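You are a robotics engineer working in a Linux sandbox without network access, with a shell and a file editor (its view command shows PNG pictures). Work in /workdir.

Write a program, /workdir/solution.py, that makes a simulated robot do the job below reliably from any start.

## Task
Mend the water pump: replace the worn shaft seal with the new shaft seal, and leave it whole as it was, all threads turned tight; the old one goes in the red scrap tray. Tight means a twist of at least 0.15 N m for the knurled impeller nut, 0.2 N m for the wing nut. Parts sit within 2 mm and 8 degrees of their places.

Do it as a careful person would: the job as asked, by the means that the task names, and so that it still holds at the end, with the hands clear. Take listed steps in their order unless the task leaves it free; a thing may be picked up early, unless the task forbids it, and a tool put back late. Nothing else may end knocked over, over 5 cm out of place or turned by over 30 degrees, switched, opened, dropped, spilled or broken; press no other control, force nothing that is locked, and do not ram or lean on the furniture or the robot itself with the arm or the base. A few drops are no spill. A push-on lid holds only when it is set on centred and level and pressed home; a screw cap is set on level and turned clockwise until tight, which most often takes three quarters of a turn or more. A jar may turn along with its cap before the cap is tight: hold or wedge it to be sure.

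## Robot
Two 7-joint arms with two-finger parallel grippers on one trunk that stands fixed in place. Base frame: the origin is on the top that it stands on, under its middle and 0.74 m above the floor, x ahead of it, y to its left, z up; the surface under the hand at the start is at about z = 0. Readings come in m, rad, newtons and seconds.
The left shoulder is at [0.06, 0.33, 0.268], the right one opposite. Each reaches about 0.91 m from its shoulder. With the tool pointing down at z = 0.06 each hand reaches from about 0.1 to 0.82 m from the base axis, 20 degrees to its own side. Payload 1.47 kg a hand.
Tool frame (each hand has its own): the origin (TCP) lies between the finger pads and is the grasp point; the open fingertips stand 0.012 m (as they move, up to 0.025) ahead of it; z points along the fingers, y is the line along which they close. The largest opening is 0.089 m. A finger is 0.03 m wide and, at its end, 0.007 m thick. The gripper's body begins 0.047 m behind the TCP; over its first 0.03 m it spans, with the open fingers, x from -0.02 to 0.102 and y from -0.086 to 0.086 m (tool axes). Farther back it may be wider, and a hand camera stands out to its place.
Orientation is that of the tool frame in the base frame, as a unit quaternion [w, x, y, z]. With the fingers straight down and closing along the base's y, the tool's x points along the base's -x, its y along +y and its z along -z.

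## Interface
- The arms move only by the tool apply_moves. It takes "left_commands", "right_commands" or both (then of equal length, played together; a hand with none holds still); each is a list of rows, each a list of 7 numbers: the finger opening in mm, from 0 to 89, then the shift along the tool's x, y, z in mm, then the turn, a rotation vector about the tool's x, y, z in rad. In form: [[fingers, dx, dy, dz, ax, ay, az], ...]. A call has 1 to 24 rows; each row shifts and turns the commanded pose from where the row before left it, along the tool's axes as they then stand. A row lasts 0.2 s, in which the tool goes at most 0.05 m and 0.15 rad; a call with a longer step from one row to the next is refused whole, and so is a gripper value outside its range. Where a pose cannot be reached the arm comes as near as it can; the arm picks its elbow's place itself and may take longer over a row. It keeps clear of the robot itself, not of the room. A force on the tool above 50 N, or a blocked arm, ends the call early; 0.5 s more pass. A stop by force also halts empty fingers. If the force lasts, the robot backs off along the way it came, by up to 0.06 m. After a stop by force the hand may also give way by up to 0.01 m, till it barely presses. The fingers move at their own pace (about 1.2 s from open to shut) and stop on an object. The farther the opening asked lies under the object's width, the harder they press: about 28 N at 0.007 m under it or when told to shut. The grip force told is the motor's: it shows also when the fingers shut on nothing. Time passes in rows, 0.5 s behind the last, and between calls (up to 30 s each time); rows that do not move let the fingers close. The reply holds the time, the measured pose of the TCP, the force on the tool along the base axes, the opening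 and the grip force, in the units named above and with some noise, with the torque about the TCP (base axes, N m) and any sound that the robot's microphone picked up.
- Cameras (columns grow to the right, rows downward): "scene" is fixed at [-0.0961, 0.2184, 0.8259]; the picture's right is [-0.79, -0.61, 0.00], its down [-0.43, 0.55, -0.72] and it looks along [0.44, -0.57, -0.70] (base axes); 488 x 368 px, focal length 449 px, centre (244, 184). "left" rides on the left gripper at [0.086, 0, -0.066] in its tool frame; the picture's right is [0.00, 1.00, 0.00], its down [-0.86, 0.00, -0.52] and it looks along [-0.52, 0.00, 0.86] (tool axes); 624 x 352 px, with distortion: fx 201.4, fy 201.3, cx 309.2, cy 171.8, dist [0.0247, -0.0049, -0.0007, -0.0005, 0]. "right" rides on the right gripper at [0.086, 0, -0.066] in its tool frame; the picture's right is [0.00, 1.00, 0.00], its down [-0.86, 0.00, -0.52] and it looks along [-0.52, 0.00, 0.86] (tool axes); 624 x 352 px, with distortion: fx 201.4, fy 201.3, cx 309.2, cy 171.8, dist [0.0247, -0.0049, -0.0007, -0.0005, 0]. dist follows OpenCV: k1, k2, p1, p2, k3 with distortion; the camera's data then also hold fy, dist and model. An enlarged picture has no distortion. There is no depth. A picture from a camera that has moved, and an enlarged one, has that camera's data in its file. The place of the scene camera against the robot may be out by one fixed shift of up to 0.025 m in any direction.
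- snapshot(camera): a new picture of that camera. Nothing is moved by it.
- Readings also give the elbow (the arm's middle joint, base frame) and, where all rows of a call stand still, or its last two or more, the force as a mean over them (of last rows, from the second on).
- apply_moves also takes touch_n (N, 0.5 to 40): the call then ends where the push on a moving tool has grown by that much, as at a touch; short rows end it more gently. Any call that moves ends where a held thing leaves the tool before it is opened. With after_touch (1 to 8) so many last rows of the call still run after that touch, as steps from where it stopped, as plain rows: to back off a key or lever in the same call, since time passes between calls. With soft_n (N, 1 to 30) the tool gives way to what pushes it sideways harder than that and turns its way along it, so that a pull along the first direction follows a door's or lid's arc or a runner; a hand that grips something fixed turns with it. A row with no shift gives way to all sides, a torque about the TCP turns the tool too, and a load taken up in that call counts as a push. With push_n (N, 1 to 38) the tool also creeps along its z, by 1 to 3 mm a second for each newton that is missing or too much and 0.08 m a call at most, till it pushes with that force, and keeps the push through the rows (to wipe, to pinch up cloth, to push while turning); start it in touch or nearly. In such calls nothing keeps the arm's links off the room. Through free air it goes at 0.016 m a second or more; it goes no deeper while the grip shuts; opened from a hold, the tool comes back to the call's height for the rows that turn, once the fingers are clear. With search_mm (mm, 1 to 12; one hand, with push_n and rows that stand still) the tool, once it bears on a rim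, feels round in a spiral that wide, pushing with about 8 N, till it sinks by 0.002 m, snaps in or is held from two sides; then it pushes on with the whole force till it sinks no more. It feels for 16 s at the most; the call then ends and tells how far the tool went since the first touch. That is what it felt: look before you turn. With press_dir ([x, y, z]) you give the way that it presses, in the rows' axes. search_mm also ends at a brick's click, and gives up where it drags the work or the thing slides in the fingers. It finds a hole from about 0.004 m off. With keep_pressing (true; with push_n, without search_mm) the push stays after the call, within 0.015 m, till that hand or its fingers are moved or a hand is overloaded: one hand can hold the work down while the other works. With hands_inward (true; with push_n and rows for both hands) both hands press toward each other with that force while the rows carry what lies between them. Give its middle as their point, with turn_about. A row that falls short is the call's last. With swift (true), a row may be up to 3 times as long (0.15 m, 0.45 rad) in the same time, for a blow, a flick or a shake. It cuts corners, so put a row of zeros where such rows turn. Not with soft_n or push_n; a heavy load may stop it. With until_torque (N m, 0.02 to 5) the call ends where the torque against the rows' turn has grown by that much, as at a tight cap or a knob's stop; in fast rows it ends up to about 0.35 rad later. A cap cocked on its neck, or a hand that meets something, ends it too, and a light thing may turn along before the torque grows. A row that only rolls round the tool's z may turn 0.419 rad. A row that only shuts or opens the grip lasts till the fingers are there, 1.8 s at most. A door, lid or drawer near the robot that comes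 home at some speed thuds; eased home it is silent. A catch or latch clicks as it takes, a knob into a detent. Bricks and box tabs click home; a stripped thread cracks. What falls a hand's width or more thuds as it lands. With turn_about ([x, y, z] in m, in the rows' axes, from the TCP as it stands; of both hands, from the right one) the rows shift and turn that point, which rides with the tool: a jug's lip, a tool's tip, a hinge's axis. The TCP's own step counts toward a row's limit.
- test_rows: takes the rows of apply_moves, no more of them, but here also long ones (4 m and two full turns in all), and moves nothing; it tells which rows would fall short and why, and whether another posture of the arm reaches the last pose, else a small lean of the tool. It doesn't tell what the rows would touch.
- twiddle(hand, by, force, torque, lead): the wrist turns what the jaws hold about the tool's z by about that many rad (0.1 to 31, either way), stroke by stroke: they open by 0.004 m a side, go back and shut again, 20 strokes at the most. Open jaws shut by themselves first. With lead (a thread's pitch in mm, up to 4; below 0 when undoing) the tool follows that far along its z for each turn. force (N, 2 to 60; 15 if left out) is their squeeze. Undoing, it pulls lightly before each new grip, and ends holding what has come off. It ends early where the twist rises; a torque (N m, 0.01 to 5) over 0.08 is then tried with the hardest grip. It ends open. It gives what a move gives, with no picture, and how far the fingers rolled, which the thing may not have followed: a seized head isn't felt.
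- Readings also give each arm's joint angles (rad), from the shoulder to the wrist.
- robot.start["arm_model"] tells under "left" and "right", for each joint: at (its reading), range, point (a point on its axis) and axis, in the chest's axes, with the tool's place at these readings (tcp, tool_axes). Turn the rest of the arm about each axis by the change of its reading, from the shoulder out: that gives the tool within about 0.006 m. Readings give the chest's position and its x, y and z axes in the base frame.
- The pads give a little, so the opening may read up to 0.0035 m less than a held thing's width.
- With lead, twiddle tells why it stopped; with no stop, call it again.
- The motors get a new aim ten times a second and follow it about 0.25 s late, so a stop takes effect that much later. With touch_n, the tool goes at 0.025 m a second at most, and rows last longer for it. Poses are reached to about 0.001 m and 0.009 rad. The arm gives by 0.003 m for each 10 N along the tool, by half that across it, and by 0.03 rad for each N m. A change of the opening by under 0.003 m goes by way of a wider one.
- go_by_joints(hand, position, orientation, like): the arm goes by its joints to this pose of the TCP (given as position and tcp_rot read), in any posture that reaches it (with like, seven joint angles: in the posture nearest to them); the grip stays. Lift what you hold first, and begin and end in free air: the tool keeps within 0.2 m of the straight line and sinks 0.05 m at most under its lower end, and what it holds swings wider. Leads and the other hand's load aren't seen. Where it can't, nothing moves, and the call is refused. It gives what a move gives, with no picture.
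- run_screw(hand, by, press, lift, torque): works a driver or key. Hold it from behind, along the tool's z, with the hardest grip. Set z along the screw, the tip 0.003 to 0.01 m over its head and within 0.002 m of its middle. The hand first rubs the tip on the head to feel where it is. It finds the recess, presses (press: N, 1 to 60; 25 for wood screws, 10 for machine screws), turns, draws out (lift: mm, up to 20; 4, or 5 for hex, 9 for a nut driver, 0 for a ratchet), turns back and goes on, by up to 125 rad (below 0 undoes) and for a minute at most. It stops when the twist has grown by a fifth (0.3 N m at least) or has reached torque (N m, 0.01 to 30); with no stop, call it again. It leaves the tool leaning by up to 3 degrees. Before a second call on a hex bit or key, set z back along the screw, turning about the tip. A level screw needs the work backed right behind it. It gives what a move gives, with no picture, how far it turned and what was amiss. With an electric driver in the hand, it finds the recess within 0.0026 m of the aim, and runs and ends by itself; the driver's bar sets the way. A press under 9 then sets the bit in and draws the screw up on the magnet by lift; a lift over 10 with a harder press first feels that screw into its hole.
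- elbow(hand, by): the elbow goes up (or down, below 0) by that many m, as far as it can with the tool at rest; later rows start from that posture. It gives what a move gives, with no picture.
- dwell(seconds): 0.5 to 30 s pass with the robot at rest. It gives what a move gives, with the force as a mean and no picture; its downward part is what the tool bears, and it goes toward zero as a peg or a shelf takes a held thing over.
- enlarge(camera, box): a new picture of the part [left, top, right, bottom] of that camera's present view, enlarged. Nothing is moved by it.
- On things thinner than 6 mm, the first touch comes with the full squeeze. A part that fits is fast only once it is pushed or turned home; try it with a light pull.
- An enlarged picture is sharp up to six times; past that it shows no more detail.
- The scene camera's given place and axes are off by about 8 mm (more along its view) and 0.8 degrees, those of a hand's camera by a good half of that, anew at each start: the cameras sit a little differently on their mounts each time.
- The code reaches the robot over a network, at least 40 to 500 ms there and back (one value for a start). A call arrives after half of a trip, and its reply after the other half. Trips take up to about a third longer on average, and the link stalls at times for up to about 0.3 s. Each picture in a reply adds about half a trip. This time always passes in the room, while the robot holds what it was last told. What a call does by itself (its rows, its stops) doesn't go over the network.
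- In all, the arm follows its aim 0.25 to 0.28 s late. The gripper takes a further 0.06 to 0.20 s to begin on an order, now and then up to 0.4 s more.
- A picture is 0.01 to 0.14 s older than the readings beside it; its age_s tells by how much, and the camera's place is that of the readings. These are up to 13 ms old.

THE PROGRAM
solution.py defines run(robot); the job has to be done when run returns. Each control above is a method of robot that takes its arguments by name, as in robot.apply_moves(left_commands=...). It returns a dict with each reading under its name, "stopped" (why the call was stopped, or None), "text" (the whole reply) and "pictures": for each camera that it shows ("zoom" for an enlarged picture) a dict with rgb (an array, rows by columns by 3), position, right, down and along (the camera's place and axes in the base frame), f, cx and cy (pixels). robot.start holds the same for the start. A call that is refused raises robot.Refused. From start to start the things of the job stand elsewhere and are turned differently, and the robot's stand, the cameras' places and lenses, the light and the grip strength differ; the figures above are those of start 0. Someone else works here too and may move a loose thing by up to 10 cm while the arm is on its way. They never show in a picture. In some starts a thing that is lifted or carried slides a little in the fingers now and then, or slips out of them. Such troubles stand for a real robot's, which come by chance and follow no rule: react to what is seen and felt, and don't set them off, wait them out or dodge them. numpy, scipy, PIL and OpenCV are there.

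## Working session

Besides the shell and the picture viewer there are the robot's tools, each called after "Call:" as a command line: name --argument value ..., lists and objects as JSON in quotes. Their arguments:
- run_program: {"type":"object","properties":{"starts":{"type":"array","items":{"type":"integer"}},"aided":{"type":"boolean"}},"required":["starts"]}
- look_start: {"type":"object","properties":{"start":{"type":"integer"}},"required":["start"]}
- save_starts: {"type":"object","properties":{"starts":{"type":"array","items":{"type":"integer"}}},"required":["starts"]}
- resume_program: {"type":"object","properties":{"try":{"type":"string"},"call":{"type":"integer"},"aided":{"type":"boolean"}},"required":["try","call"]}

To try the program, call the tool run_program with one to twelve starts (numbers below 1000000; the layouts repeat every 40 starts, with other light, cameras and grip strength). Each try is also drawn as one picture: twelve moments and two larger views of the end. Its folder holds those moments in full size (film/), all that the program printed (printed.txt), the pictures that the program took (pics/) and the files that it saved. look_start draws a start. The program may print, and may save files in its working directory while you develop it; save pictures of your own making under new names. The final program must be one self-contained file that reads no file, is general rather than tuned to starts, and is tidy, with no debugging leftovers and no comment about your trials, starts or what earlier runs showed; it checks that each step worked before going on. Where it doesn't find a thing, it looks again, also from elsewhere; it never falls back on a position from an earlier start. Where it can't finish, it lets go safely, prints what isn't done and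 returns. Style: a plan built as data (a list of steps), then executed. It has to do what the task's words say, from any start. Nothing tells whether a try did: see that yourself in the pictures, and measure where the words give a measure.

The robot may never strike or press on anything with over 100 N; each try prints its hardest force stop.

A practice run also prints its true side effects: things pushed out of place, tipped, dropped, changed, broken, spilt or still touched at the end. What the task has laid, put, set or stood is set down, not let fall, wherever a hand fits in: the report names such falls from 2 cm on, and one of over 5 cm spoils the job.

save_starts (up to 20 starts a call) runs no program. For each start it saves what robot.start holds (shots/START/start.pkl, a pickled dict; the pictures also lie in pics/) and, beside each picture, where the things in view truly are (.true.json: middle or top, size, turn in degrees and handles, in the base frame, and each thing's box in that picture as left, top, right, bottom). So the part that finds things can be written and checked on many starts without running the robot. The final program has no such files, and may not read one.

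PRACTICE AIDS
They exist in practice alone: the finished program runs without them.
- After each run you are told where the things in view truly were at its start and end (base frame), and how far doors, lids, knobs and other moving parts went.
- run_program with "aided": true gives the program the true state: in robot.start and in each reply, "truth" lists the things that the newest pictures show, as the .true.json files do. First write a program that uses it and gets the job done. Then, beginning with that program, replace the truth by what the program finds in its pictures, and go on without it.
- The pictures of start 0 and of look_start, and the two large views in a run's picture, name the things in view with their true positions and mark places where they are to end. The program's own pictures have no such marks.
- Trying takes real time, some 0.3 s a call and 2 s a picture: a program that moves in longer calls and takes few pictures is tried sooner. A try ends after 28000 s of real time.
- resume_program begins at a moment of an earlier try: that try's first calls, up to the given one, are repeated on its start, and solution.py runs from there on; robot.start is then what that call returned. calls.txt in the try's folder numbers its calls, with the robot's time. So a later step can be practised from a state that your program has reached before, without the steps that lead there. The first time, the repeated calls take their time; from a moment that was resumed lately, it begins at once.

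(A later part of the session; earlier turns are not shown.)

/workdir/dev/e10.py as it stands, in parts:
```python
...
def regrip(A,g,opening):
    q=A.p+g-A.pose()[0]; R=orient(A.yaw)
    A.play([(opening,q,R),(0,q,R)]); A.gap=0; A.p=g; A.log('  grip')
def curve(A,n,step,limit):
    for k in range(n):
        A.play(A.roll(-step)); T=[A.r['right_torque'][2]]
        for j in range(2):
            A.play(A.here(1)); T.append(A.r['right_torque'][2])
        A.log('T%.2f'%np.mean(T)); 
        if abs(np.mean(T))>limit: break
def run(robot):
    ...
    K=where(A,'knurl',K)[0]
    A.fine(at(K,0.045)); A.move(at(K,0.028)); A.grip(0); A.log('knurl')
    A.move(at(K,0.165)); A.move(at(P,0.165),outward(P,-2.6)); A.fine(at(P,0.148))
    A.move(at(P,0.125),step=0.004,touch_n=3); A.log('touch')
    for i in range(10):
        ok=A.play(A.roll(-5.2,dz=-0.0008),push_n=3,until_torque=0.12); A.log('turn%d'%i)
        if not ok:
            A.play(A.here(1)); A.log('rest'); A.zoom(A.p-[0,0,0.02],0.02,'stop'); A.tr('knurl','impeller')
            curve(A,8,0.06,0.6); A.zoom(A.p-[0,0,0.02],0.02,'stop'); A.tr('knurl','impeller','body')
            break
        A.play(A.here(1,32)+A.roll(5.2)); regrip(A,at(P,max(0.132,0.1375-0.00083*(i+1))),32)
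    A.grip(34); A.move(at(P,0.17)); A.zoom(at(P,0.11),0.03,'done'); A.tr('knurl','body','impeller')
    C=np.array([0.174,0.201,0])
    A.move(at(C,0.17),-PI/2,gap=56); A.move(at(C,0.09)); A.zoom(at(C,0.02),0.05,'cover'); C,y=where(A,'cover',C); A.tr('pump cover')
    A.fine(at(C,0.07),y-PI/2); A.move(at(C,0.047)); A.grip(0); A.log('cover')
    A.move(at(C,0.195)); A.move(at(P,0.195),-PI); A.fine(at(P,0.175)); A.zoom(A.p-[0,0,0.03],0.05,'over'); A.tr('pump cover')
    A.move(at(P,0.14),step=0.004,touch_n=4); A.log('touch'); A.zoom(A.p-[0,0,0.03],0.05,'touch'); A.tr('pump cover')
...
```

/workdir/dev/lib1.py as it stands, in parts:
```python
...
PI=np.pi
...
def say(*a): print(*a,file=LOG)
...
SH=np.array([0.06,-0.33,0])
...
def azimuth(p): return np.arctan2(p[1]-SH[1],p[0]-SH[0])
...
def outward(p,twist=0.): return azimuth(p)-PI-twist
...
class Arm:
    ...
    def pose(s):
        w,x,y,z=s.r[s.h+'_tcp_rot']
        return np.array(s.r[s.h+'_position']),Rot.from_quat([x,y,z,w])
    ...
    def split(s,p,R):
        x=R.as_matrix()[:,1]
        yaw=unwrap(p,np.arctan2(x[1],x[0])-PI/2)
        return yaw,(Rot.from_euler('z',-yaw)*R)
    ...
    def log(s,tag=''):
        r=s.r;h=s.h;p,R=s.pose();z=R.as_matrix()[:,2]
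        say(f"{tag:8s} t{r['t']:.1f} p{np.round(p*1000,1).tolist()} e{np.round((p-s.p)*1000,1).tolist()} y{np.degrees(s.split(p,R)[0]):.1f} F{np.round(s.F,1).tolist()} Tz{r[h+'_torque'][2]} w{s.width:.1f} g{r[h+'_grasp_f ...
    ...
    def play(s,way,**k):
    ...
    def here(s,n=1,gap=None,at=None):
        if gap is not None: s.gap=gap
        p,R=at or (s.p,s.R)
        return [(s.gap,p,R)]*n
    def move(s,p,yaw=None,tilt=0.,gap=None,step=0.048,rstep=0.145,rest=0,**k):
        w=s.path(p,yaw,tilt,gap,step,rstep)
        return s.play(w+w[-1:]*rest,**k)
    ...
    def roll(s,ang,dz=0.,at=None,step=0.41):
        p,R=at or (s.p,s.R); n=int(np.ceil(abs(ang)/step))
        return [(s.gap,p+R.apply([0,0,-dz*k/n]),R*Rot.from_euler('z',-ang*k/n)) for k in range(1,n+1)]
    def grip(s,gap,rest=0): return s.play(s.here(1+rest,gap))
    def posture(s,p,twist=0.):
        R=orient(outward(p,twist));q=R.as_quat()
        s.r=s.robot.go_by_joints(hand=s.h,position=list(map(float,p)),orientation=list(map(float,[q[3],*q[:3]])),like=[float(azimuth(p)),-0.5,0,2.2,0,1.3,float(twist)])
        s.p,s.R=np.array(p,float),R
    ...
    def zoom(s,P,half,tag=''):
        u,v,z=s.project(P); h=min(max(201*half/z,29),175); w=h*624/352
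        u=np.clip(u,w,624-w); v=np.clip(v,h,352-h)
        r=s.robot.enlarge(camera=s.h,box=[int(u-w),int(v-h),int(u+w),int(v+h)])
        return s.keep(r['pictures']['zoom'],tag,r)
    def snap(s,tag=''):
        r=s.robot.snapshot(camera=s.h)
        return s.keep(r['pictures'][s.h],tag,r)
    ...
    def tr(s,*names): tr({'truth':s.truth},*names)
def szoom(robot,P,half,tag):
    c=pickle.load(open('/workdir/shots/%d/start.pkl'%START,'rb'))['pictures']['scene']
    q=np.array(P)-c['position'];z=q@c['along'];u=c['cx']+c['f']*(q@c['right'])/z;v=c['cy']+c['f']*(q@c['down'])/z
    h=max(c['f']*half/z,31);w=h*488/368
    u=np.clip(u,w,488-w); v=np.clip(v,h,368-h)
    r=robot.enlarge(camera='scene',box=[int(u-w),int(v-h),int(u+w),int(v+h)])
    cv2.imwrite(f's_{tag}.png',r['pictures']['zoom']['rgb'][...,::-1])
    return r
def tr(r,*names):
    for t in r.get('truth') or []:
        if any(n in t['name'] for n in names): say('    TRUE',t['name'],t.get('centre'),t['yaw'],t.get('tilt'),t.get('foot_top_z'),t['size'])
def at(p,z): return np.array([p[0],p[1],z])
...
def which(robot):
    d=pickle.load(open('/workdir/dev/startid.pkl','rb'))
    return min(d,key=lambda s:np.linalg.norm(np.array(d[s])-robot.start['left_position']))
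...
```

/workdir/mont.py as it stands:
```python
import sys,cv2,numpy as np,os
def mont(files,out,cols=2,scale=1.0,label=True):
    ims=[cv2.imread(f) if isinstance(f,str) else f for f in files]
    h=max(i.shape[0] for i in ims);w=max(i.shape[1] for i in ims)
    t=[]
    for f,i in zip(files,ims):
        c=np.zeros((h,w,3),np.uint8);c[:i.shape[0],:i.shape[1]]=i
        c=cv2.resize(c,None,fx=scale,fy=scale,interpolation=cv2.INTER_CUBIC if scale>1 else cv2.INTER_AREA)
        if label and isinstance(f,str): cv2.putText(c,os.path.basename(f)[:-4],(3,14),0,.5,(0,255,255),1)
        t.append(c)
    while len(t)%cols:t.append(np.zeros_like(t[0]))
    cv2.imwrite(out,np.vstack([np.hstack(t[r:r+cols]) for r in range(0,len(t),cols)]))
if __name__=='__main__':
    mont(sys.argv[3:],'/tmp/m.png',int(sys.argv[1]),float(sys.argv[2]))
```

```bash
cd /workdir; grep -v -E "^  grip|TRUE wing nut \[0.(15|21)" runs/017_start3/log.txt | sed 's/the commanded pose.*//; s/ J3 [-0-9.]*//; s/ e\[[^]]*\]//' | cut -c1-170; python3 mont.py 4 0.6 runs/017_start3/r*.png
```

```text
    TRUE knurled impeller nut [0.283, 0.129, 0.006] -13.0 0 [0.0, 0.012] [0.022, 0.022, 0.012]
knurl    t514.2 p[283.7, 127.6, 27.0] y-116.1 F[0.1, -0.2, 0.1] Tz0.01 w21.5 g28 
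touch    t523.5 p[202.8, -69.4, 137.0] y30.0 F[0.5, 0.1, 0.5] Tz-0.02 w21.5 g28 stopped in row 5 (right hand): the force on the tool changed by as much as was asked; 
turn0    t527.2 p[202.9, -69.6, 136.0] y-267.7 F[-0.4, -3.0, 2.0] Tz0.01 w21.5 g28 
turn1    t536.5 p[203.0, -69.3, 135.5] y-267.7 F[0.4, -0.3, 3.1] Tz0.04 w21.5 g28 
turn2    t545.8 p[202.9, -68.4, 134.8] y-267.7 F[-3.6, -0.6, 3.8] Tz0.05 w22.0 g28 
turn3    t555.5 p[203.0, -69.6, 134.0] y-267.9 F[-0.5, -1.2, 2.8] Tz0.02 w21.9 g28 
turn4    t564.9 p[202.8, -68.5, 132.6] y-267.7 F[-2.9, -2.3, 3.7] Tz-0.01 w21.4 g28 
turn5    t574.2 p[202.6, -68.7, 132.4] y-267.7 F[-0.7, -1.0, 1.8] Tz0.02 w21.4 g28 
turn6    t583.5 p[202.9, -68.3, 132.2] y-267.9 F[-3.2, 3.1, 0.5] Tz0.02 w22.0 g28 
turn7    t591.4 p[202.6, -69.2, 131.6] y-51.4 F[-2.8, 1.5, -0.5] Tz0.01 w21.7 g28 stopped in row 5 (right hand): the torque grew by the amount asked; 
rest     t592.3 p[202.6, -69.2, 131.6] y-51.4 F[-2.0, 1.8, -0.2] Tz0.02 w21.7 g28 
    TRUE brass impeller [0.203, -0.069, 0.096] -89.0 0 [0.088, 0.104] [0.066, 0.066, 0.016]
    TRUE knurled impeller nut [0.203, -0.069, 0.11] 135.0 0 [0.104, 0.116] [0.022, 0.022, 0.012]
T0.01    t595.4 p[202.7, -69.4, 131.6] y-54.9 F[-1.3, 2.7, 0.2] Tz-0.03 w21.7 g28 
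T0.07    t598.2 p[202.9, -69.6, 131.6] y-58.4 F[0.0, 0.2, 0.5] Tz0.02 w21.7 g28 
T0.09    t601.0 p[202.9, -69.6, 131.6] y-61.8 F[0.1, 0.2, 0.4] Tz0.07 w21.7 g28 
T0.08    t603.7 p[202.9, -69.6, 131.5] y-65.1 F[-0.3, -0.2, 0.6] Tz0.04 w21.7 g28 
T0.11    t606.5 p[202.8, -69.4, 131.5] y-68.7 F[0.3, 0.1, 0.3] Tz0.07 w21.7 g27 
T0.09    t609.3 p[202.8, -69.4, 131.5] y-72.2 F[-0.3, -0.0, -0.2] Tz0.04 w21.7 g28 
T0.09    t612.0 p[202.8, -69.3, 131.5] y-75.5 F[0.1, -0.2, 0.0] Tz0.05 w21.7 g28 
T0.12    t614.8 p[202.9, -69.4, 131.4] y-78.7 F[-3.0, -0.5, 0.8] Tz0.13 w22.1 g28 
    TRUE brass impeller [0.203, -0.069, 0.096] -89.0 0 [0.088, 0.104] [0.066, 0.066, 0.016]
    TRUE knurled impeller nut [0.203, -0.069, 0.11] 118.0 0 [0.104, 0.116] [0.022, 0.022, 0.012]
    TRUE water pump body [0.207, -0.069, 0.06] -90.0 0 [0.0, 0.119] [0.143, 0.139, 0.119]
    TRUE brass impeller [0.203, -0.069, 0.096] -89.0 0 [0.088, 0.104] [0.066, 0.066, 0.016]
    TRUE knurled impeller nut [0.203, -0.069, 0.11] 118.0 0 [0.104, 0.116] [0.022, 0.022, 0.012]
    TRUE water pump body [0.207, -0.069, 0.06] -90.0 0 [0.0, 0.119] [0.143, 0.139, 0.119]
    TRUE pump cover [0.174, 0.201, 0.02] 0.0 0 [0.0, 0.04] [0.143, 0.09, 0.04]
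cover    t627.5 p[173.6, 199.1, 47.2] y-90.0 F[-0.1, -0.1, 0.0] Tz-0.05 w39.9 g28 
    TRUE pump cover [0.205, -0.07, 0.148] -90.0 0 [0.128, 0.168] [0.143, 0.09, 0.04]
touch    t637.9 p[202.2, -69.8, 159.0] y-179.8 F[-0.6, 0.0, -4.1] Tz-0.02 w39.9 g28 stopped in row 6 (right hand): the force on the tool changed by as much as was asked; 
    TRUE pump cover [0.204, -0.07, 0.132] -90.0 5 [0.108, 0.157] [0.143, 0.09, 0.04]
search   t649.6 p[200.5, -69.6, 142.3] y-180.5 F[-1.0, 0.2, 2.7] Tz0.03 w39.9 g28 the right tool went since the first touch: [-0.0018, -0.0004, -0.0023] | stopped in row 
    TRUE pump cover [0.203, -0.07, 0.116] -90.0 0 [0.096, 0.136] [0.143, 0.09, 0.04]
    TRUE water pump body [0.207, -0.069, 0.06] -90.0 0 [0.0, 0.119] [0.143, 0.139, 0.119]
wing     t663.9 p[217.5, 94.1, 36.1] y-99.2 F[-0.1, -0.1, 0.2] Tz-0.02 w3.0 g25 
    TRUE wing nut [0.204, -0.007, 0.137] -62.0 0 [0.127, 0.147] [0.027, 0.024, 0.02]
touch    t670.9 p[203.7, -7.6, 154.0] y-22.4 F[-0.3, 1.6, 1.5] Tz0.0 w3.0 g25 stopped in row 4 (right hand): the force on the tool changed by as much as was asked; 
search   t676.9 p[203.1, -7.5, 151.9] y-22.3 F[-0.7, -1.0, 4.5] Tz0.01 w3.0 g26 the right tool went since the first touch: [-0.0001, -0.0003, -0.0017] | stopped in row 8 
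    TRUE wing nut [0.203, -0.007, 0.126] -62.0 0 [0.116, 0.136] [0.027, 0.024, 0.02]
turn0    t679.8 p[203.3, -7.6, 151.4] y-202.1 F[-0.2, -0.7, 0.8] Tz-0.01 w3.0 g25 
turn1    t687.4 p[203.5, -7.3, 149.8] y-202.4 F[2.8, -0.3, 1.4] Tz0.02 w3.1 g26 
turn2    t694.8 p[204.1, -7.6, 149.2] y-202.8 F[3.8, -4.5, 5.7] Tz0.07 w3.3 g26 
turn3    t702.8 p[203.0, -7.0, 149.9] y-202.4 F[-3.4, -1.0, 4.1] Tz-0.01 w2.9 g26 
turn4    t710.9 p[203.7, -7.3, 148.5] y-202.6 F[3.1, -2.9, 3.6] Tz0.02 w3.3 g25 
turn5    t719.0 p[203.6, -7.1, 148.7] y-202.4 F[-0.5, -3.1, 3.9] Tz0.03 w3.3 g26 
turn6    t727.1 p[203.4, -7.2, 147.8] y-202.7 F[2.0, -3.3, 3.4] Tz0.03 w2.9 g25 
turn7    t735.3 p[203.9, -7.2, 147.7] y-202.7 F[1.2, -2.3, 3.8] Tz0.01 w3.2 g26 
turn8    t743.3 p[203.5, -7.1, 146.0] y-202.7 F[-0.1, -4.4, 4.1] Tz0.06 w3.1 g25 
turn9    t751.4 p[203.7, -7.2, 146.2] y-202.6 F[1.0, -4.8, 5.5] Tz-0.02 w3.1 g25 
turn10   t759.7 p[203.3, -7.3, 145.9] y-202.3 F[-0.2, 0.7, 3.4] Tz0.06 w3.1 g25 
turn11   t767.2 p[203.4, -7.0, 145.2] y-202.3 F[-0.8, -4.4, 3.9] Tz0.05 w3.3 g26 
turn12   t774.0 p[203.5, -7.7, 145.3] y-36.6 F[-0.6, 0.8, -0.5] Tz-0.1 w3.5 g26 stopped in row 2 (right hand): the torque grew by the amount asked; 
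rest     t774.9 p[203.5, -7.7, 145.3] y-36.5 F[0.2, 0.5, 0.0] Tz-0.02 w3.5 g26 
    TRUE wing nut [0.203, -0.007, 0.12] -77.0 0 [0.11, 0.13] [0.027, 0.024, 0.02]
T0.13    t778.0 p[203.5, -7.7, 145.3] y-39.2 F[0.2, -0.3, 0.6] Tz0.04 w3.5 g25 
T0.15    t780.8 p[203.5, -7.7, 145.3] y-41.8 F[-0.2, -0.3, 0.3] Tz0.15 w3.5 g26 
T0.14    t783.5 p[203.5, -7.7, 145.3] y-44.8 F[0.1, -0.0, 0.1] Tz0.11 w3.5 g25 
T0.23    t786.2 p[203.5, -7.7, 145.3] y-47.6 F[0.2, -0.3, 0.4] Tz0.21 w3.2 g26 
T0.19    t789.0 p[203.5, -7.7, 145.3] y-50.6 F[0.4, -0.2, 0.4] Tz0.11 w3.0 g25 
T0.33    t791.7 p[203.5, -7.7, 145.3] y-53.3 F[0.1, 0.0, -0.2] Tz0.26 w3.2 g25 
T0.28    t794.5 p[203.4, -7.8, 145.3] y-56.1 F[-0.4, -0.2, 0.2] Tz0.19 w3.2 g26 
T0.34    t797.4 p[203.4, -7.7, 145.2] y-58.8 F[0.7, -3.5, 1.2] Tz0.25 w2.8 g25 
T0.36    t800.4 p[203.4, -7.7, 145.2] y-61.8 F[0.3, -4.0, 1.1] Tz0.27 w3.6 g26 
    TRUE wing nut [0.203, -0.007, 0.12] -101.0 0 [0.11, 0.13] [0.027, 0.024, 0.02]
    TRUE water pump body [0.208, -0.069, 0.06] -90.0 0 [0.0, 0.119] [0.143, 0.139, 0.119]
    TRUE pump cover [0.203, -0.07, 0.116] -91.0 0 [0.096, 0.136] [0.143, 0.09, 0.04]
    TRUE wing nut [0.203, -0.007, 0.12] -101.0 0 [0.11, 0.13] [0.027, 0.024, 0.02]
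    TRUE water pump body [0.208, -0.069, 0.06] -90.0 0 [0.0, 0.119] [0.143, 0.139, 0.119]
    TRUE wing nut [0.203, -0.007, 0.12] -101.0 0 [0.11, 0.13] [0.027, 0.024, 0.02]
wing     t815.1 p[153.0, 99.0, 35.6] y-100.7 F[-0.2, 0.2, -0.3] Tz-0.01 w3.3 g25 
    TRUE wing nut [0.201, -0.13, 0.137] -74.0 0 [0.127, 0.147] [0.027, 0.024, 0.02]
    TRUE wing nut [0.203, -0.007, 0.12] -101.0 0 [0.11, 0.13] [0.027, 0.024, 0.02]
touch    t825.1 p[201.3, -129.8, 154.6] y-34.0 F[-0.3, -0.7, 0.8] Tz0.03 w3.3 g25 stopped in row 4 (right hand): the force on the tool changed by as much as was asked; 
    TRUE wing nut [0.2, -0.129, 0.129] -74.0 0 [0.119, 0.139] [0.027, 0.024, 0.02]
    TRUE wing nut [0.203, -0.007, 0.12] -101.0 0 [0.11, 0.13] [0.027, 0.024, 0.02]
turn0    t828.1 p[201.3, -130.2, 151.3] y-214.4 F[1.6, -1.7, -1.0] Tz0.03 w3.3 g25 
turn1    t835.8 p[202.7, -131.1, 149.6] y-214.1 F[-1.6, -1.8, 3.2] Tz0.04 w3.2 g26 
turn2    t843.4 p[202.3, -131.1, 149.9] y-214.2 F[-0.5, 0.3, 3.3] Tz0.02 w3.3 g25 
turn3    t851.1 p[202.2, -131.0, 149.1] y-214.0 F[-4.9, -0.7, 4.3] Tz0.0 w3.0 g26 
turn4    t860.0 p[202.5, -131.0, 149.3] y-213.7 F[-4.7, -1.5, 1.8] Tz0.03 w3.3 g25 
turn5    t868.1 p[201.5, -130.7, 147.9] y-213.9 F[-3.7, 2.6, 3.1] Tz-0.04 w3.2 g25 
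turn6    t876.1 p[202.6, -131.2, 148.5] y-214.2 F[-1.0, -2.6, 2.9] Tz0.02 w3.3 g25 
turn7    t883.8 p[201.9, -130.7, 147.2] y-214.0 F[-4.3, 0.9, 2.6] Tz0.06 w3.3 g26 
turn8    t891.9 p[201.9, -130.8, 147.2] y-214.1 F[-7.4, 2.9, 1.0] Tz0.0 w3.0 g25 
turn9    t899.9 p[202.0, -130.7, 146.7] y-214.3 F[-4.7, 1.6, 2.8] Tz0.01 w3.0 g26 
turn10   t907.9 p[202.0, -130.7, 145.4] y-213.9 F[-4.3, -2.3, 3.3] Tz0.0 w3.0 g25 
turn11   t916.0 p[202.4, -131.1, 145.5] y-214.2 F[-0.7, -1.3, 3.8] Tz0.03 w3.3 g25 
turn12   t923.5 p[202.3, -131.0, 145.2] y-205.5 F[-0.2, 0.5, 0.2] Tz-0.15 w3.4 g26 stopped in row 8 (right hand): the torque grew by the amount asked; 
rest     t924.4 p[202.3, -131.0, 145.2] y-205.4 F[-0.6, -0.2, 0.4] Tz-0.08 w3.4 g25 
    TRUE wing nut [0.203, -0.131, 0.12] 115.0 0 [0.11, 0.13] [0.027, 0.024, 0.02]
    TRUE wing nut [0.203, -0.007, 0.12] -101.0 0 [0.11, 0.13] [0.027, 0.024, 0.02]
T0.15    t927.5 p[202.3, -131.0, 145.2] y-207.8 F[-0.1, -0.1, 0.4] Tz0.18 w3.4 g26 
T0.15    t930.3 p[202.4, -131.0, 145.2] y-210.7 F[0.4, -0.1, 0.5] Tz0.18 w3.4 g25 
T0.15    t933.0 p[202.4, -131.0, 145.2] y-213.6 F[0.9, -0.5, 0.2] Tz0.16 w3.2 g25 
T0.21    t935.8 p[202.4, -131.0, 145.2] y-216.4 F[0.1, -0.6, 0.7] Tz0.16 w3.4 g26 
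T0.29    t938.5 p[202.4, -131.0, 145.2] y-219.2 F[0.3, 0.3, 0.3] Tz0.24 w3.4 g25 
T0.19    t941.3 p[202.4, -131.0, 145.2] y-222.1 F[0.1, 0.1, 0.4] Tz0.11 w3.0 g26 
T0.25    t944.0 p[202.4, -130.9, 145.2] y-224.8 F[0.1, -0.0, 0.1] Tz0.13 w3.3 g25 
T0.32    t946.7 p[202.4, -130.9, 145.2] y-227.8 F[0.3, -0.3, 0.3] Tz0.22 w3.7 g26 
T0.40    t949.5 p[202.4, -130.9, 145.2] y-230.4 F[-0.0, 0.3, 0.2] Tz0.34 w3.7 g25 
T0.41    t952.2 p[202.4, -130.9, 145.2] y-233.3 F[0.6, -0.4, 0.3] Tz0.27 w3.7 g26 
T0.39    t955.7 p[202.4, -130.9, 145.2] y-236.2 F[0.9, 0.2, 0.3] Tz0.31 w3.7 g26 
T0.41    t958.5 p[202.4, -130.9, 145.2] y-238.8 F[0.9, 1.2, -0.4] Tz0.32 w3.7 g25 
    TRUE wing nut [0.203, -0.131, 0.12] 82.0 0 [0.11, 0.13] [0.027, 0.024, 0.02]
    TRUE wing nut [0.203, -0.007, 0.12] -101.0 0 [0.11, 0.13] [0.027, 0.024, 0.02]
    TRUE water pump body [0.207, -0.069, 0.06] -90.0 0 [0.0, 0.119] [0.143, 0.139, 0.119]
    TRUE pump cover [0.203, -0.07, 0.116] -91.0 0 [0.096, 0.136] [0.143, 0.09, 0.04]
    TRUE wing nut [0.203, -0.131, 0.12] 82.0 0 [0.11, 0.13] [0.027, 0.024, 0.02]
    TRUE wing nut [0.203, -0.007, 0.12] -101.0 0 [0.11, 0.13] [0.027, 0.024, 0.02]
    TRUE water pump body [0.207, -0.069, 0.06] -90.0 0 [0.0, 0.119] [0.143, 0.139, 0.119]
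```

View /tmp/m.png

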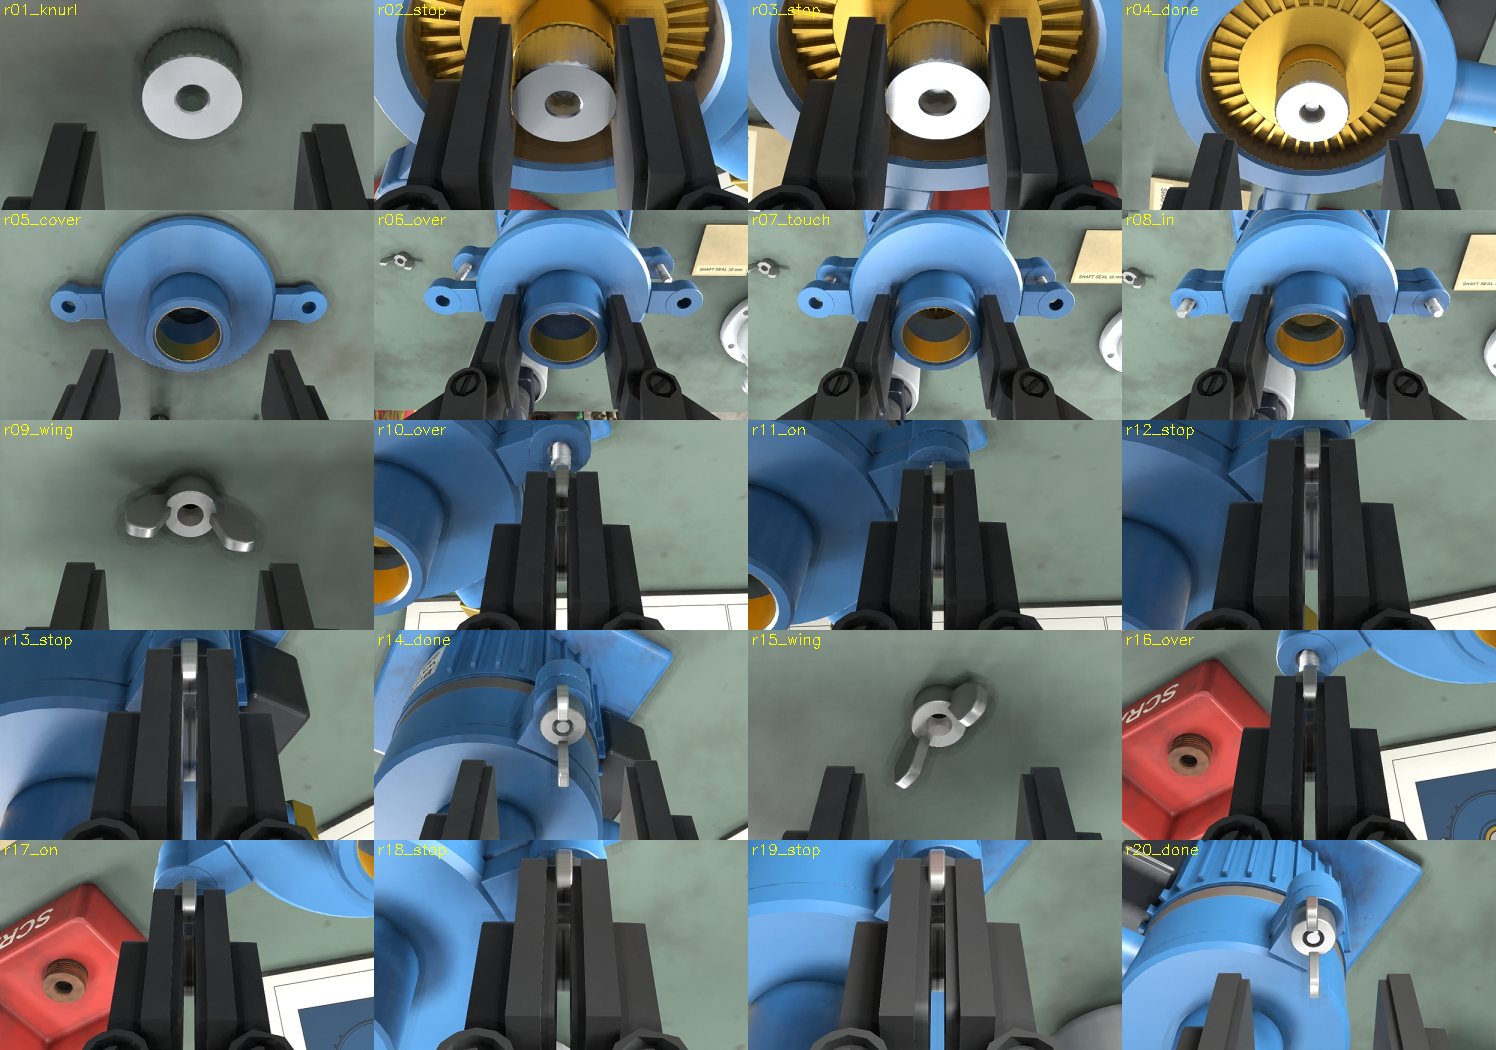

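```bash
cd /workdir
python3 - <<'EOF'
s=open('/workdir/dev/e10.py').read()
a=s.index("            curve(A,8,0.06,0.6)"); 
s=s[:a]+'''            for q in (0.15,0.2,0.25,0.25,0.3,0.35,0.4,0.5,0.7):
                y0=A.split(*A.pose())[0]
                A.play(A.roll(-0.48,step=0.04),until_torque=q); A.log('q%.2f'%q); say('     turned',round(np.degrees(y0-A.split(*A.pose())[0]),1),A.r['right_torque'])
                A.zoom(A.p-[0,0,0.02],0.02,'stop'); A.tr('impeller nut')
                A.grip(30); A.play(A.roll(y0-A.yaw) if y0>A.yaw else []); regrip(A,at(P,0.131),30)
            A.tr('impeller','body')
            break
        A.play(A.here(1,32)+A.roll(5.2)); regrip(A,at(P,max(0.132,0.1375-0.00083*(i+1))),32)
    A.grip(34); A.move(at(P,0.17)); A.zoom(at(P,0.11),0.03,'done'); A.tr('knurl','body','impeller')
'''
open('/workdir/dev/e11.py','w').write(s)
EOF
cat dev/lib1.py dev/e11.py > solution.py
python3 - <<'EOF'
import json,glob,collections
d=collections.defaultdict(set)
for f in glob.glob('/workdir/shots/*/pics/*.true.json'):
    j=json.load(open(f))
    for t in (j if isinstance(j,list) else j.get('things',[])):
        d[t['name']].add((tuple(sorted(t['size'])) if t['name']!='wing nut' else 0,tuple(t.get('foot_top_z',()))))
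for k,v in d.items(): print(k,len(v),list(v)[:3])
EOF
```

```text
new shaft seal 1 [((0.012, 0.025, 0.025), (0.0, 0.012))]
brass impeller 1 [((0.016, 0.066, 0.066), (0.088, 0.104))]
pump cover 1 [((0.04, 0.09, 0.143), (0.096, 0.136))]
knurled impeller nut 1 [((0.012, 0.022, 0.022), (0.104, 0.116))]
wing nut 1 [(0, (0.11, 0.13))]
red scrap tray 1 [((0.08, 0.1), ())]
creased slot liner 1 [((0.014, 0.02, 0.05), (0.014, 0.064))]
liner rack 1 [((0.03, 0.104, 0.19), (0.0, 0.03))]
leaflet 1 [((0.193, 0.265, 0.42), (0.0, 0.265))]
water pump body 1 [((0.119, 0.139, 0.143), (0.0, 0.119))]
scrap tray 1 [((0.032, 0.09, 0.11), (0.0, 0.032))]
seal card 1 [((0.003, 0.06, 0.06), (0.0, 0.003))]
three-eared end shield 1 [((0.028, 0.089, 0.098), (0.0, 0.028))]
large bare stator 1 [((0.065, 0.184, 0.184), (0.0, 0.065))]
fuse cover 1 [((0.029, 0.03, 0.039), (0.0, 0.03))]
```

Call:
resume_program --try "014_start3" --call 280 --aided true

```text
start 3: the program ran to its end; ended at 661 s after 89 calls; force stops 0; side effects: none; picture: runs/018_start3/film.png
truly, at the start (base frame, m): new shaft seal middle [0.263, -0.172, 0.006], turned -42.0 degrees; brass impeller middle [0.203, -0.07, 0.096], turned -90.0 degrees; pump cover middle [0.203, -0.07, 0.116], turned -90.0 degrees; knurled impeller nut middle [0.203, -0.07, 0.11], turned -90.0 degrees; wing nut middle [0.203, -0.008, 0.12], turned -90.0 degrees; wing nut middle [0.203, -0.132, 0.12], turned -90.0 degrees; red scrap tray top [0.278, -0.27, 0.004], turned -90.0 degrees; creased slot liner middle [0.287, -0.492, 0.039], turned -90.0 degrees; creased slot liner middle [0.287, -0.548, 0.039], turned -90.0 degrees; creased slot liner middle [0.241, -0.492, 0.039], turned -90.0 degrees; creased slot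 liner middle [0.241, -0.548, 0.039], turned -90.0 degrees; creased slot liner middle [0.195, -0.492, 0.039], turned -90.0 degrees; creased slot liner middle [0.195, -0.548, 0.039], turned -90.0 degrees; liner rack middle [0.218, -0.52, 0.015], turned -90.0 degrees; leaflet middle [0.506, -0.012, 0.133], turned -110.0 degrees; water pump body middle [0.208, -0.07, 0.06], turned -90.0 degrees
truly, at the end (base frame, m): brass impeller middle [0.203, -0.069, 0.096], turned -88.0 degrees; pump cover middle [0.174, 0.201, 0.02], turned 0.0 degrees; knurled impeller nut middle [0.203, -0.069, 0.11], turned 112.0 degrees; wing nut middle [0.153, 0.1, 0.01], turned -142.0 degrees; wing nut middle [0.218, 0.094, 0.01], turned -140.0 degrees; worn shaft seal middle [0.279, -0.27, 0.01], turned -70.0 degrees; red scrap tray top [0.278, -0.27, 0.004], turned -90.0 degrees; water pump body middle [0.208, -0.069, 0.06], turned -90.0 degrees; seal card middle [0.163, -0.24, 0.002], turned -90.0 degrees; scrap tray middle [0.278, -0.27, 0.016], turned -90.0 degrees; leaflet middle [0.506, -0.012, 0.133], turned -110.0 degrees; three-eared end shield middle [0.297, 0.385, 0.014], turned -90.0 degrees; fuse cover middle [0.188, 0.325, 0.015], turned -90.0 degrees; small wound stator middle [0.183, 0.415, 0.019], turned -90.0 degrees; creased slot liner middle [0.195, -0.492, 0.039], turned -90.0 degrees; leaflet middle [0.577, 0.57, 0.133], turned -90.0 degrees
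```

```bash
cd /workdir; grep -v -E "^  grip" runs/018_start3/log.txt | sed 's/the commanded pose.*//; s/ J3 [-0-9.]*//; s/ e\[[^]]*\]//; s/\[0.022, 0.022, 0.012\]//' | cut -c1-170
```

```text
    TRUE knurled impeller nut [0.283, 0.129, 0.006] -13.0 0 [0.0, 0.012] 
knurl    t514.5 p[283.9, 127.0, 27.3] y-115.9 F[-0.1, 0.1, -0.0] Tz-0.03 w21.6 g28 
touch    t525.4 p[203.7, -68.9, 137.3] y30.4 F[0.6, -0.5, 1.5] Tz0.02 w21.6 g28 stopped in row 5 (right hand): the force on the tool changed by as much as was asked; 
turn0    t529.1 p[203.1, -68.5, 136.2] y-267.9 F[-3.8, 0.9, 2.8] Tz0.01 w21.6 g28 
turn1    t538.9 p[203.2, -69.6, 136.2] y-267.9 F[-0.7, -3.6, 1.4] Tz-0.02 w21.6 g28 
turn2    t548.4 p[203.3, -69.2, 135.4] y-267.9 F[-0.5, -2.4, 0.9] Tz0.02 w22.3 g28 
turn3    t557.5 p[203.2, -69.6, 134.2] y-267.7 F[1.9, -3.3, 0.4] Tz0.01 w22.0 g28 
turn4    t566.9 p[203.1, -69.0, 134.2] y-267.7 F[0.0, -3.9, 3.3] Tz0.04 w21.4 g28 
turn5    t576.5 p[203.1, -69.1, 131.7] y-267.7 F[1.9, 0.6, -0.6] Tz-0.04 w21.6 g28 
turn6    t585.6 p[203.4, -68.8, 131.5] y-267.9 F[-0.2, -1.1, 3.4] Tz-0.01 w21.8 g28 
turn7    t593.6 p[202.8, -68.9, 131.2] y-52.4 F[-0.7, 0.5, -0.2] Tz-0.07 w21.8 g29 stopped in row 5 (right hand): the torque grew by the amount asked; 
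rest     t594.5 p[202.8, -68.9, 131.2] y-52.3 F[-0.3, 0.9, 0.1] Tz-0.06 w21.8 g28 
    TRUE brass impeller [0.203, -0.069, 0.096] -88.0 0 [0.088, 0.104] [0.066, 0.066, 0.016]
    TRUE knurled impeller nut [0.203, -0.069, 0.11] 130.0 0 [0.104, 0.116] 
q0.15    t596.6 p[202.9, -68.9, 131.2] y-58.2 F[-1.1, -0.8, 0.9] Tz-0.1 w21.8 g28 stopped in row 4 (right hand): the torque grew by the amount asked; 
     turned 5.8 [0.01, 0.01, -0.1]
    TRUE knurled impeller nut [0.203, -0.069, 0.11] 125.0 0 [0.104, 0.116] 
q0.20    t602.4 p[203.0, -69.1, 131.2] y-57.0 F[-0.1, 0.3, 0.9] Tz-0.02 w21.9 g28 stopped in row 3 (right hand): the torque grew by the amount asked; 
     turned 5.2 [0.02, 0.01, -0.02]
    TRUE knurled impeller nut [0.203, -0.069, 0.11] 120.0 0 [0.104, 0.116] 
q0.25    t608.1 p[202.9, -69.0, 131.1] y-55.9 F[-0.4, -0.9, 1.0] Tz-0.11 w21.4 g27 stopped in row 3 (right hand): the torque grew by the amount asked; 
     turned 4.3 [-0.05, 0.01, -0.11]
    TRUE knurled impeller nut [0.203, -0.069, 0.11] 116.0 0 [0.104, 0.116] 
q0.25    t613.4 p[202.8, -69.0, 131.0] y-54.6 F[-0.4, -1.1, 0.2] Tz-0.09 w21.4 g28 stopped in row 3 (right hand): the torque grew by the amount asked; 
     turned 3.0 [0.01, 0.01, -0.09]
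    TRUE knurled impeller nut [0.203, -0.069, 0.11] 116.0 0 [0.104, 0.116] 
q0.30    t621.6 p[203.0, -69.0, 130.9] y-78.6 F[0.9, 1.5, 0.4] Tz0.12 w21.2 g28 
     turned 27.2 [-0.04, -0.01, 0.12]
    TRUE knurled impeller nut [0.203, -0.069, 0.11] 115.0 0 [0.104, 0.116] 
q0.35    t630.6 p[202.8, -68.1, 130.8] y-78.2 F[2.0, 1.0, 0.6] Tz0.14 w21.6 g28 
     turned 27.2 [-0.01, -0.06, 0.14]
    TRUE knurled impeller nut [0.203, -0.069, 0.11] 114.0 0 [0.104, 0.116] 
q0.40    t638.6 p[202.8, -68.1, 130.8] y-78.1 F[-0.4, 0.0, 0.2] Tz0.13 w21.5 g28 
     turned 27.5 [0.0, -0.03, 0.13]
    TRUE knurled impeller nut [0.203, -0.069, 0.11] 113.0 0 [0.104, 0.116] 
q0.50    t646.6 p[203.1, -69.4, 131.0] y-77.4 F[0.4, -0.4, -0.2] Tz0.12 w21.6 g28 
     turned 27.3 [0.04, -0.02, 0.12]
    TRUE knurled impeller nut [0.203, -0.069, 0.11] 113.0 0 [0.104, 0.116] 
q0.70    t653.8 p[202.8, -68.2, 130.8] y-77.0 F[0.0, 0.2, -0.4] Tz0.1 w21.3 g28 
     turned 27.3 [-0.03, 0.02, 0.1]
    TRUE knurled impeller nut [0.203, -0.069, 0.11] 112.0 0 [0.104, 0.116] 
    TRUE brass impeller [0.203, -0.069, 0.096] -88.0 0 [0.088, 0.104] [0.066, 0.066, 0.016]
    TRUE knurled impeller nut [0.203, -0.069, 0.11] 112.0 0 [0.104, 0.116] 
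    TRUE water pump body [0.208, -0.069, 0.06] -90.0 0 [0.0, 0.119] [0.143, 0.139, 0.119]
    TRUE brass impeller [0.203, -0.069, 0.096] -88.0 0 [0.088, 0.104] [0.066, 0.066, 0.016]
    TRUE knurled impeller nut [0.203, -0.069, 0.11] 112.0 0 [0.104, 0.116] 
    TRUE water pump body [0.208, -0.069, 0.06] -90.0 0 [0.0, 0.119] [0.143, 0.139, 0.119]
```

```bash
cd /workdir
cat > dev/e12.py <<'EOF'
def run(robot):
    global START
    START=which(robot)
    L=Arm(robot,'left'); p=L.p.copy(); n=int(np.ceil(np.linalg.norm(np.array([0.32,0.48,0.42])-p)/0.048))
    L.play([(89,p+(np.array([0.32,0.48,0.42])-p)*k/n,L.R) for k in range(1,n+1)]); L.log('left')
    A=Arm(robot); A.gap=89
    T=np.array([0.30,-0.15,0.35])
    A.posture(T,azimuth(T)); A.play(A.here(1)); A.log('first'); A.snap('wide')
    b=[t for t in A.truth if t['name']=='pump cover'][0]; P=at(b['centre'],0)
    for d in((0.08,0.22),(-0.04,0.15),(0.08,-0.2)):
        A.move(at(P[:2]+d,0.33),-PI,rest=1); A.log('wide'); A.snap('wide')
    A.move(at(P,0.26),outward(P,-1.8),gap=60,rest=1); A.zoom(at(P,0.12),0.06,'cal')
    A.move(at(P,0.18),outward(P,-1.8),rest=1); A.zoom(at(P,0.12),0.055,'cal'); szoom(robot,at(P,0.26),0.12,'a')
    A.move(at(P,0.18),outward(P),rest=1); A.zoom(at(P,0.12),0.055,'cal'); szoom(robot,at(P,0.26),0.12,'b')
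    A.move(at(P,0.18),outward(P,1.8),rest=1); A.zoom(at(P,0.12),0.055,'cal'); szoom(robot,at(P,0.26),0.12,'c')
    A.move(at(P,0.26),outward(P,1.8),rest=1); A.zoom(at(P,0.12),0.06,'cal')
    for s in(1,-1):
        S=P+[0,0.062*s,0]
        A.move(at(S,0.175),outward(S,0.6*s),gap=42,rest=1); A.zoom(at(S,0.12),0.025,'stud'); A.log('stud')
    A.play(A.here(1,0)); A.log('shut'); A.zoom(A.p,0.03,'shut')
    A.move(at(S,0.2),gap=89)
    for name in('new shaft seal','scrap tray'):
        q=[t for t in A.shots[0]['truth']+A.shots[3]['truth'] if t['name']==name]
        if not q: continue
        q=np.array(q[0]['centre']); d=(q-SH)[:2]; r=np.linalg.norm(d); g=SH[:2]+d/r*max(r,0.2)
        A.move(at(g,0.2),outward(g),rest=1); A.zoom(q,0.05 if 'seal' in name else 0.09,name.split()[0]); A.snap('near')
EOF
cat dev/lib1.py dev/e12.py > solution.py
```

```text
(no output)
```

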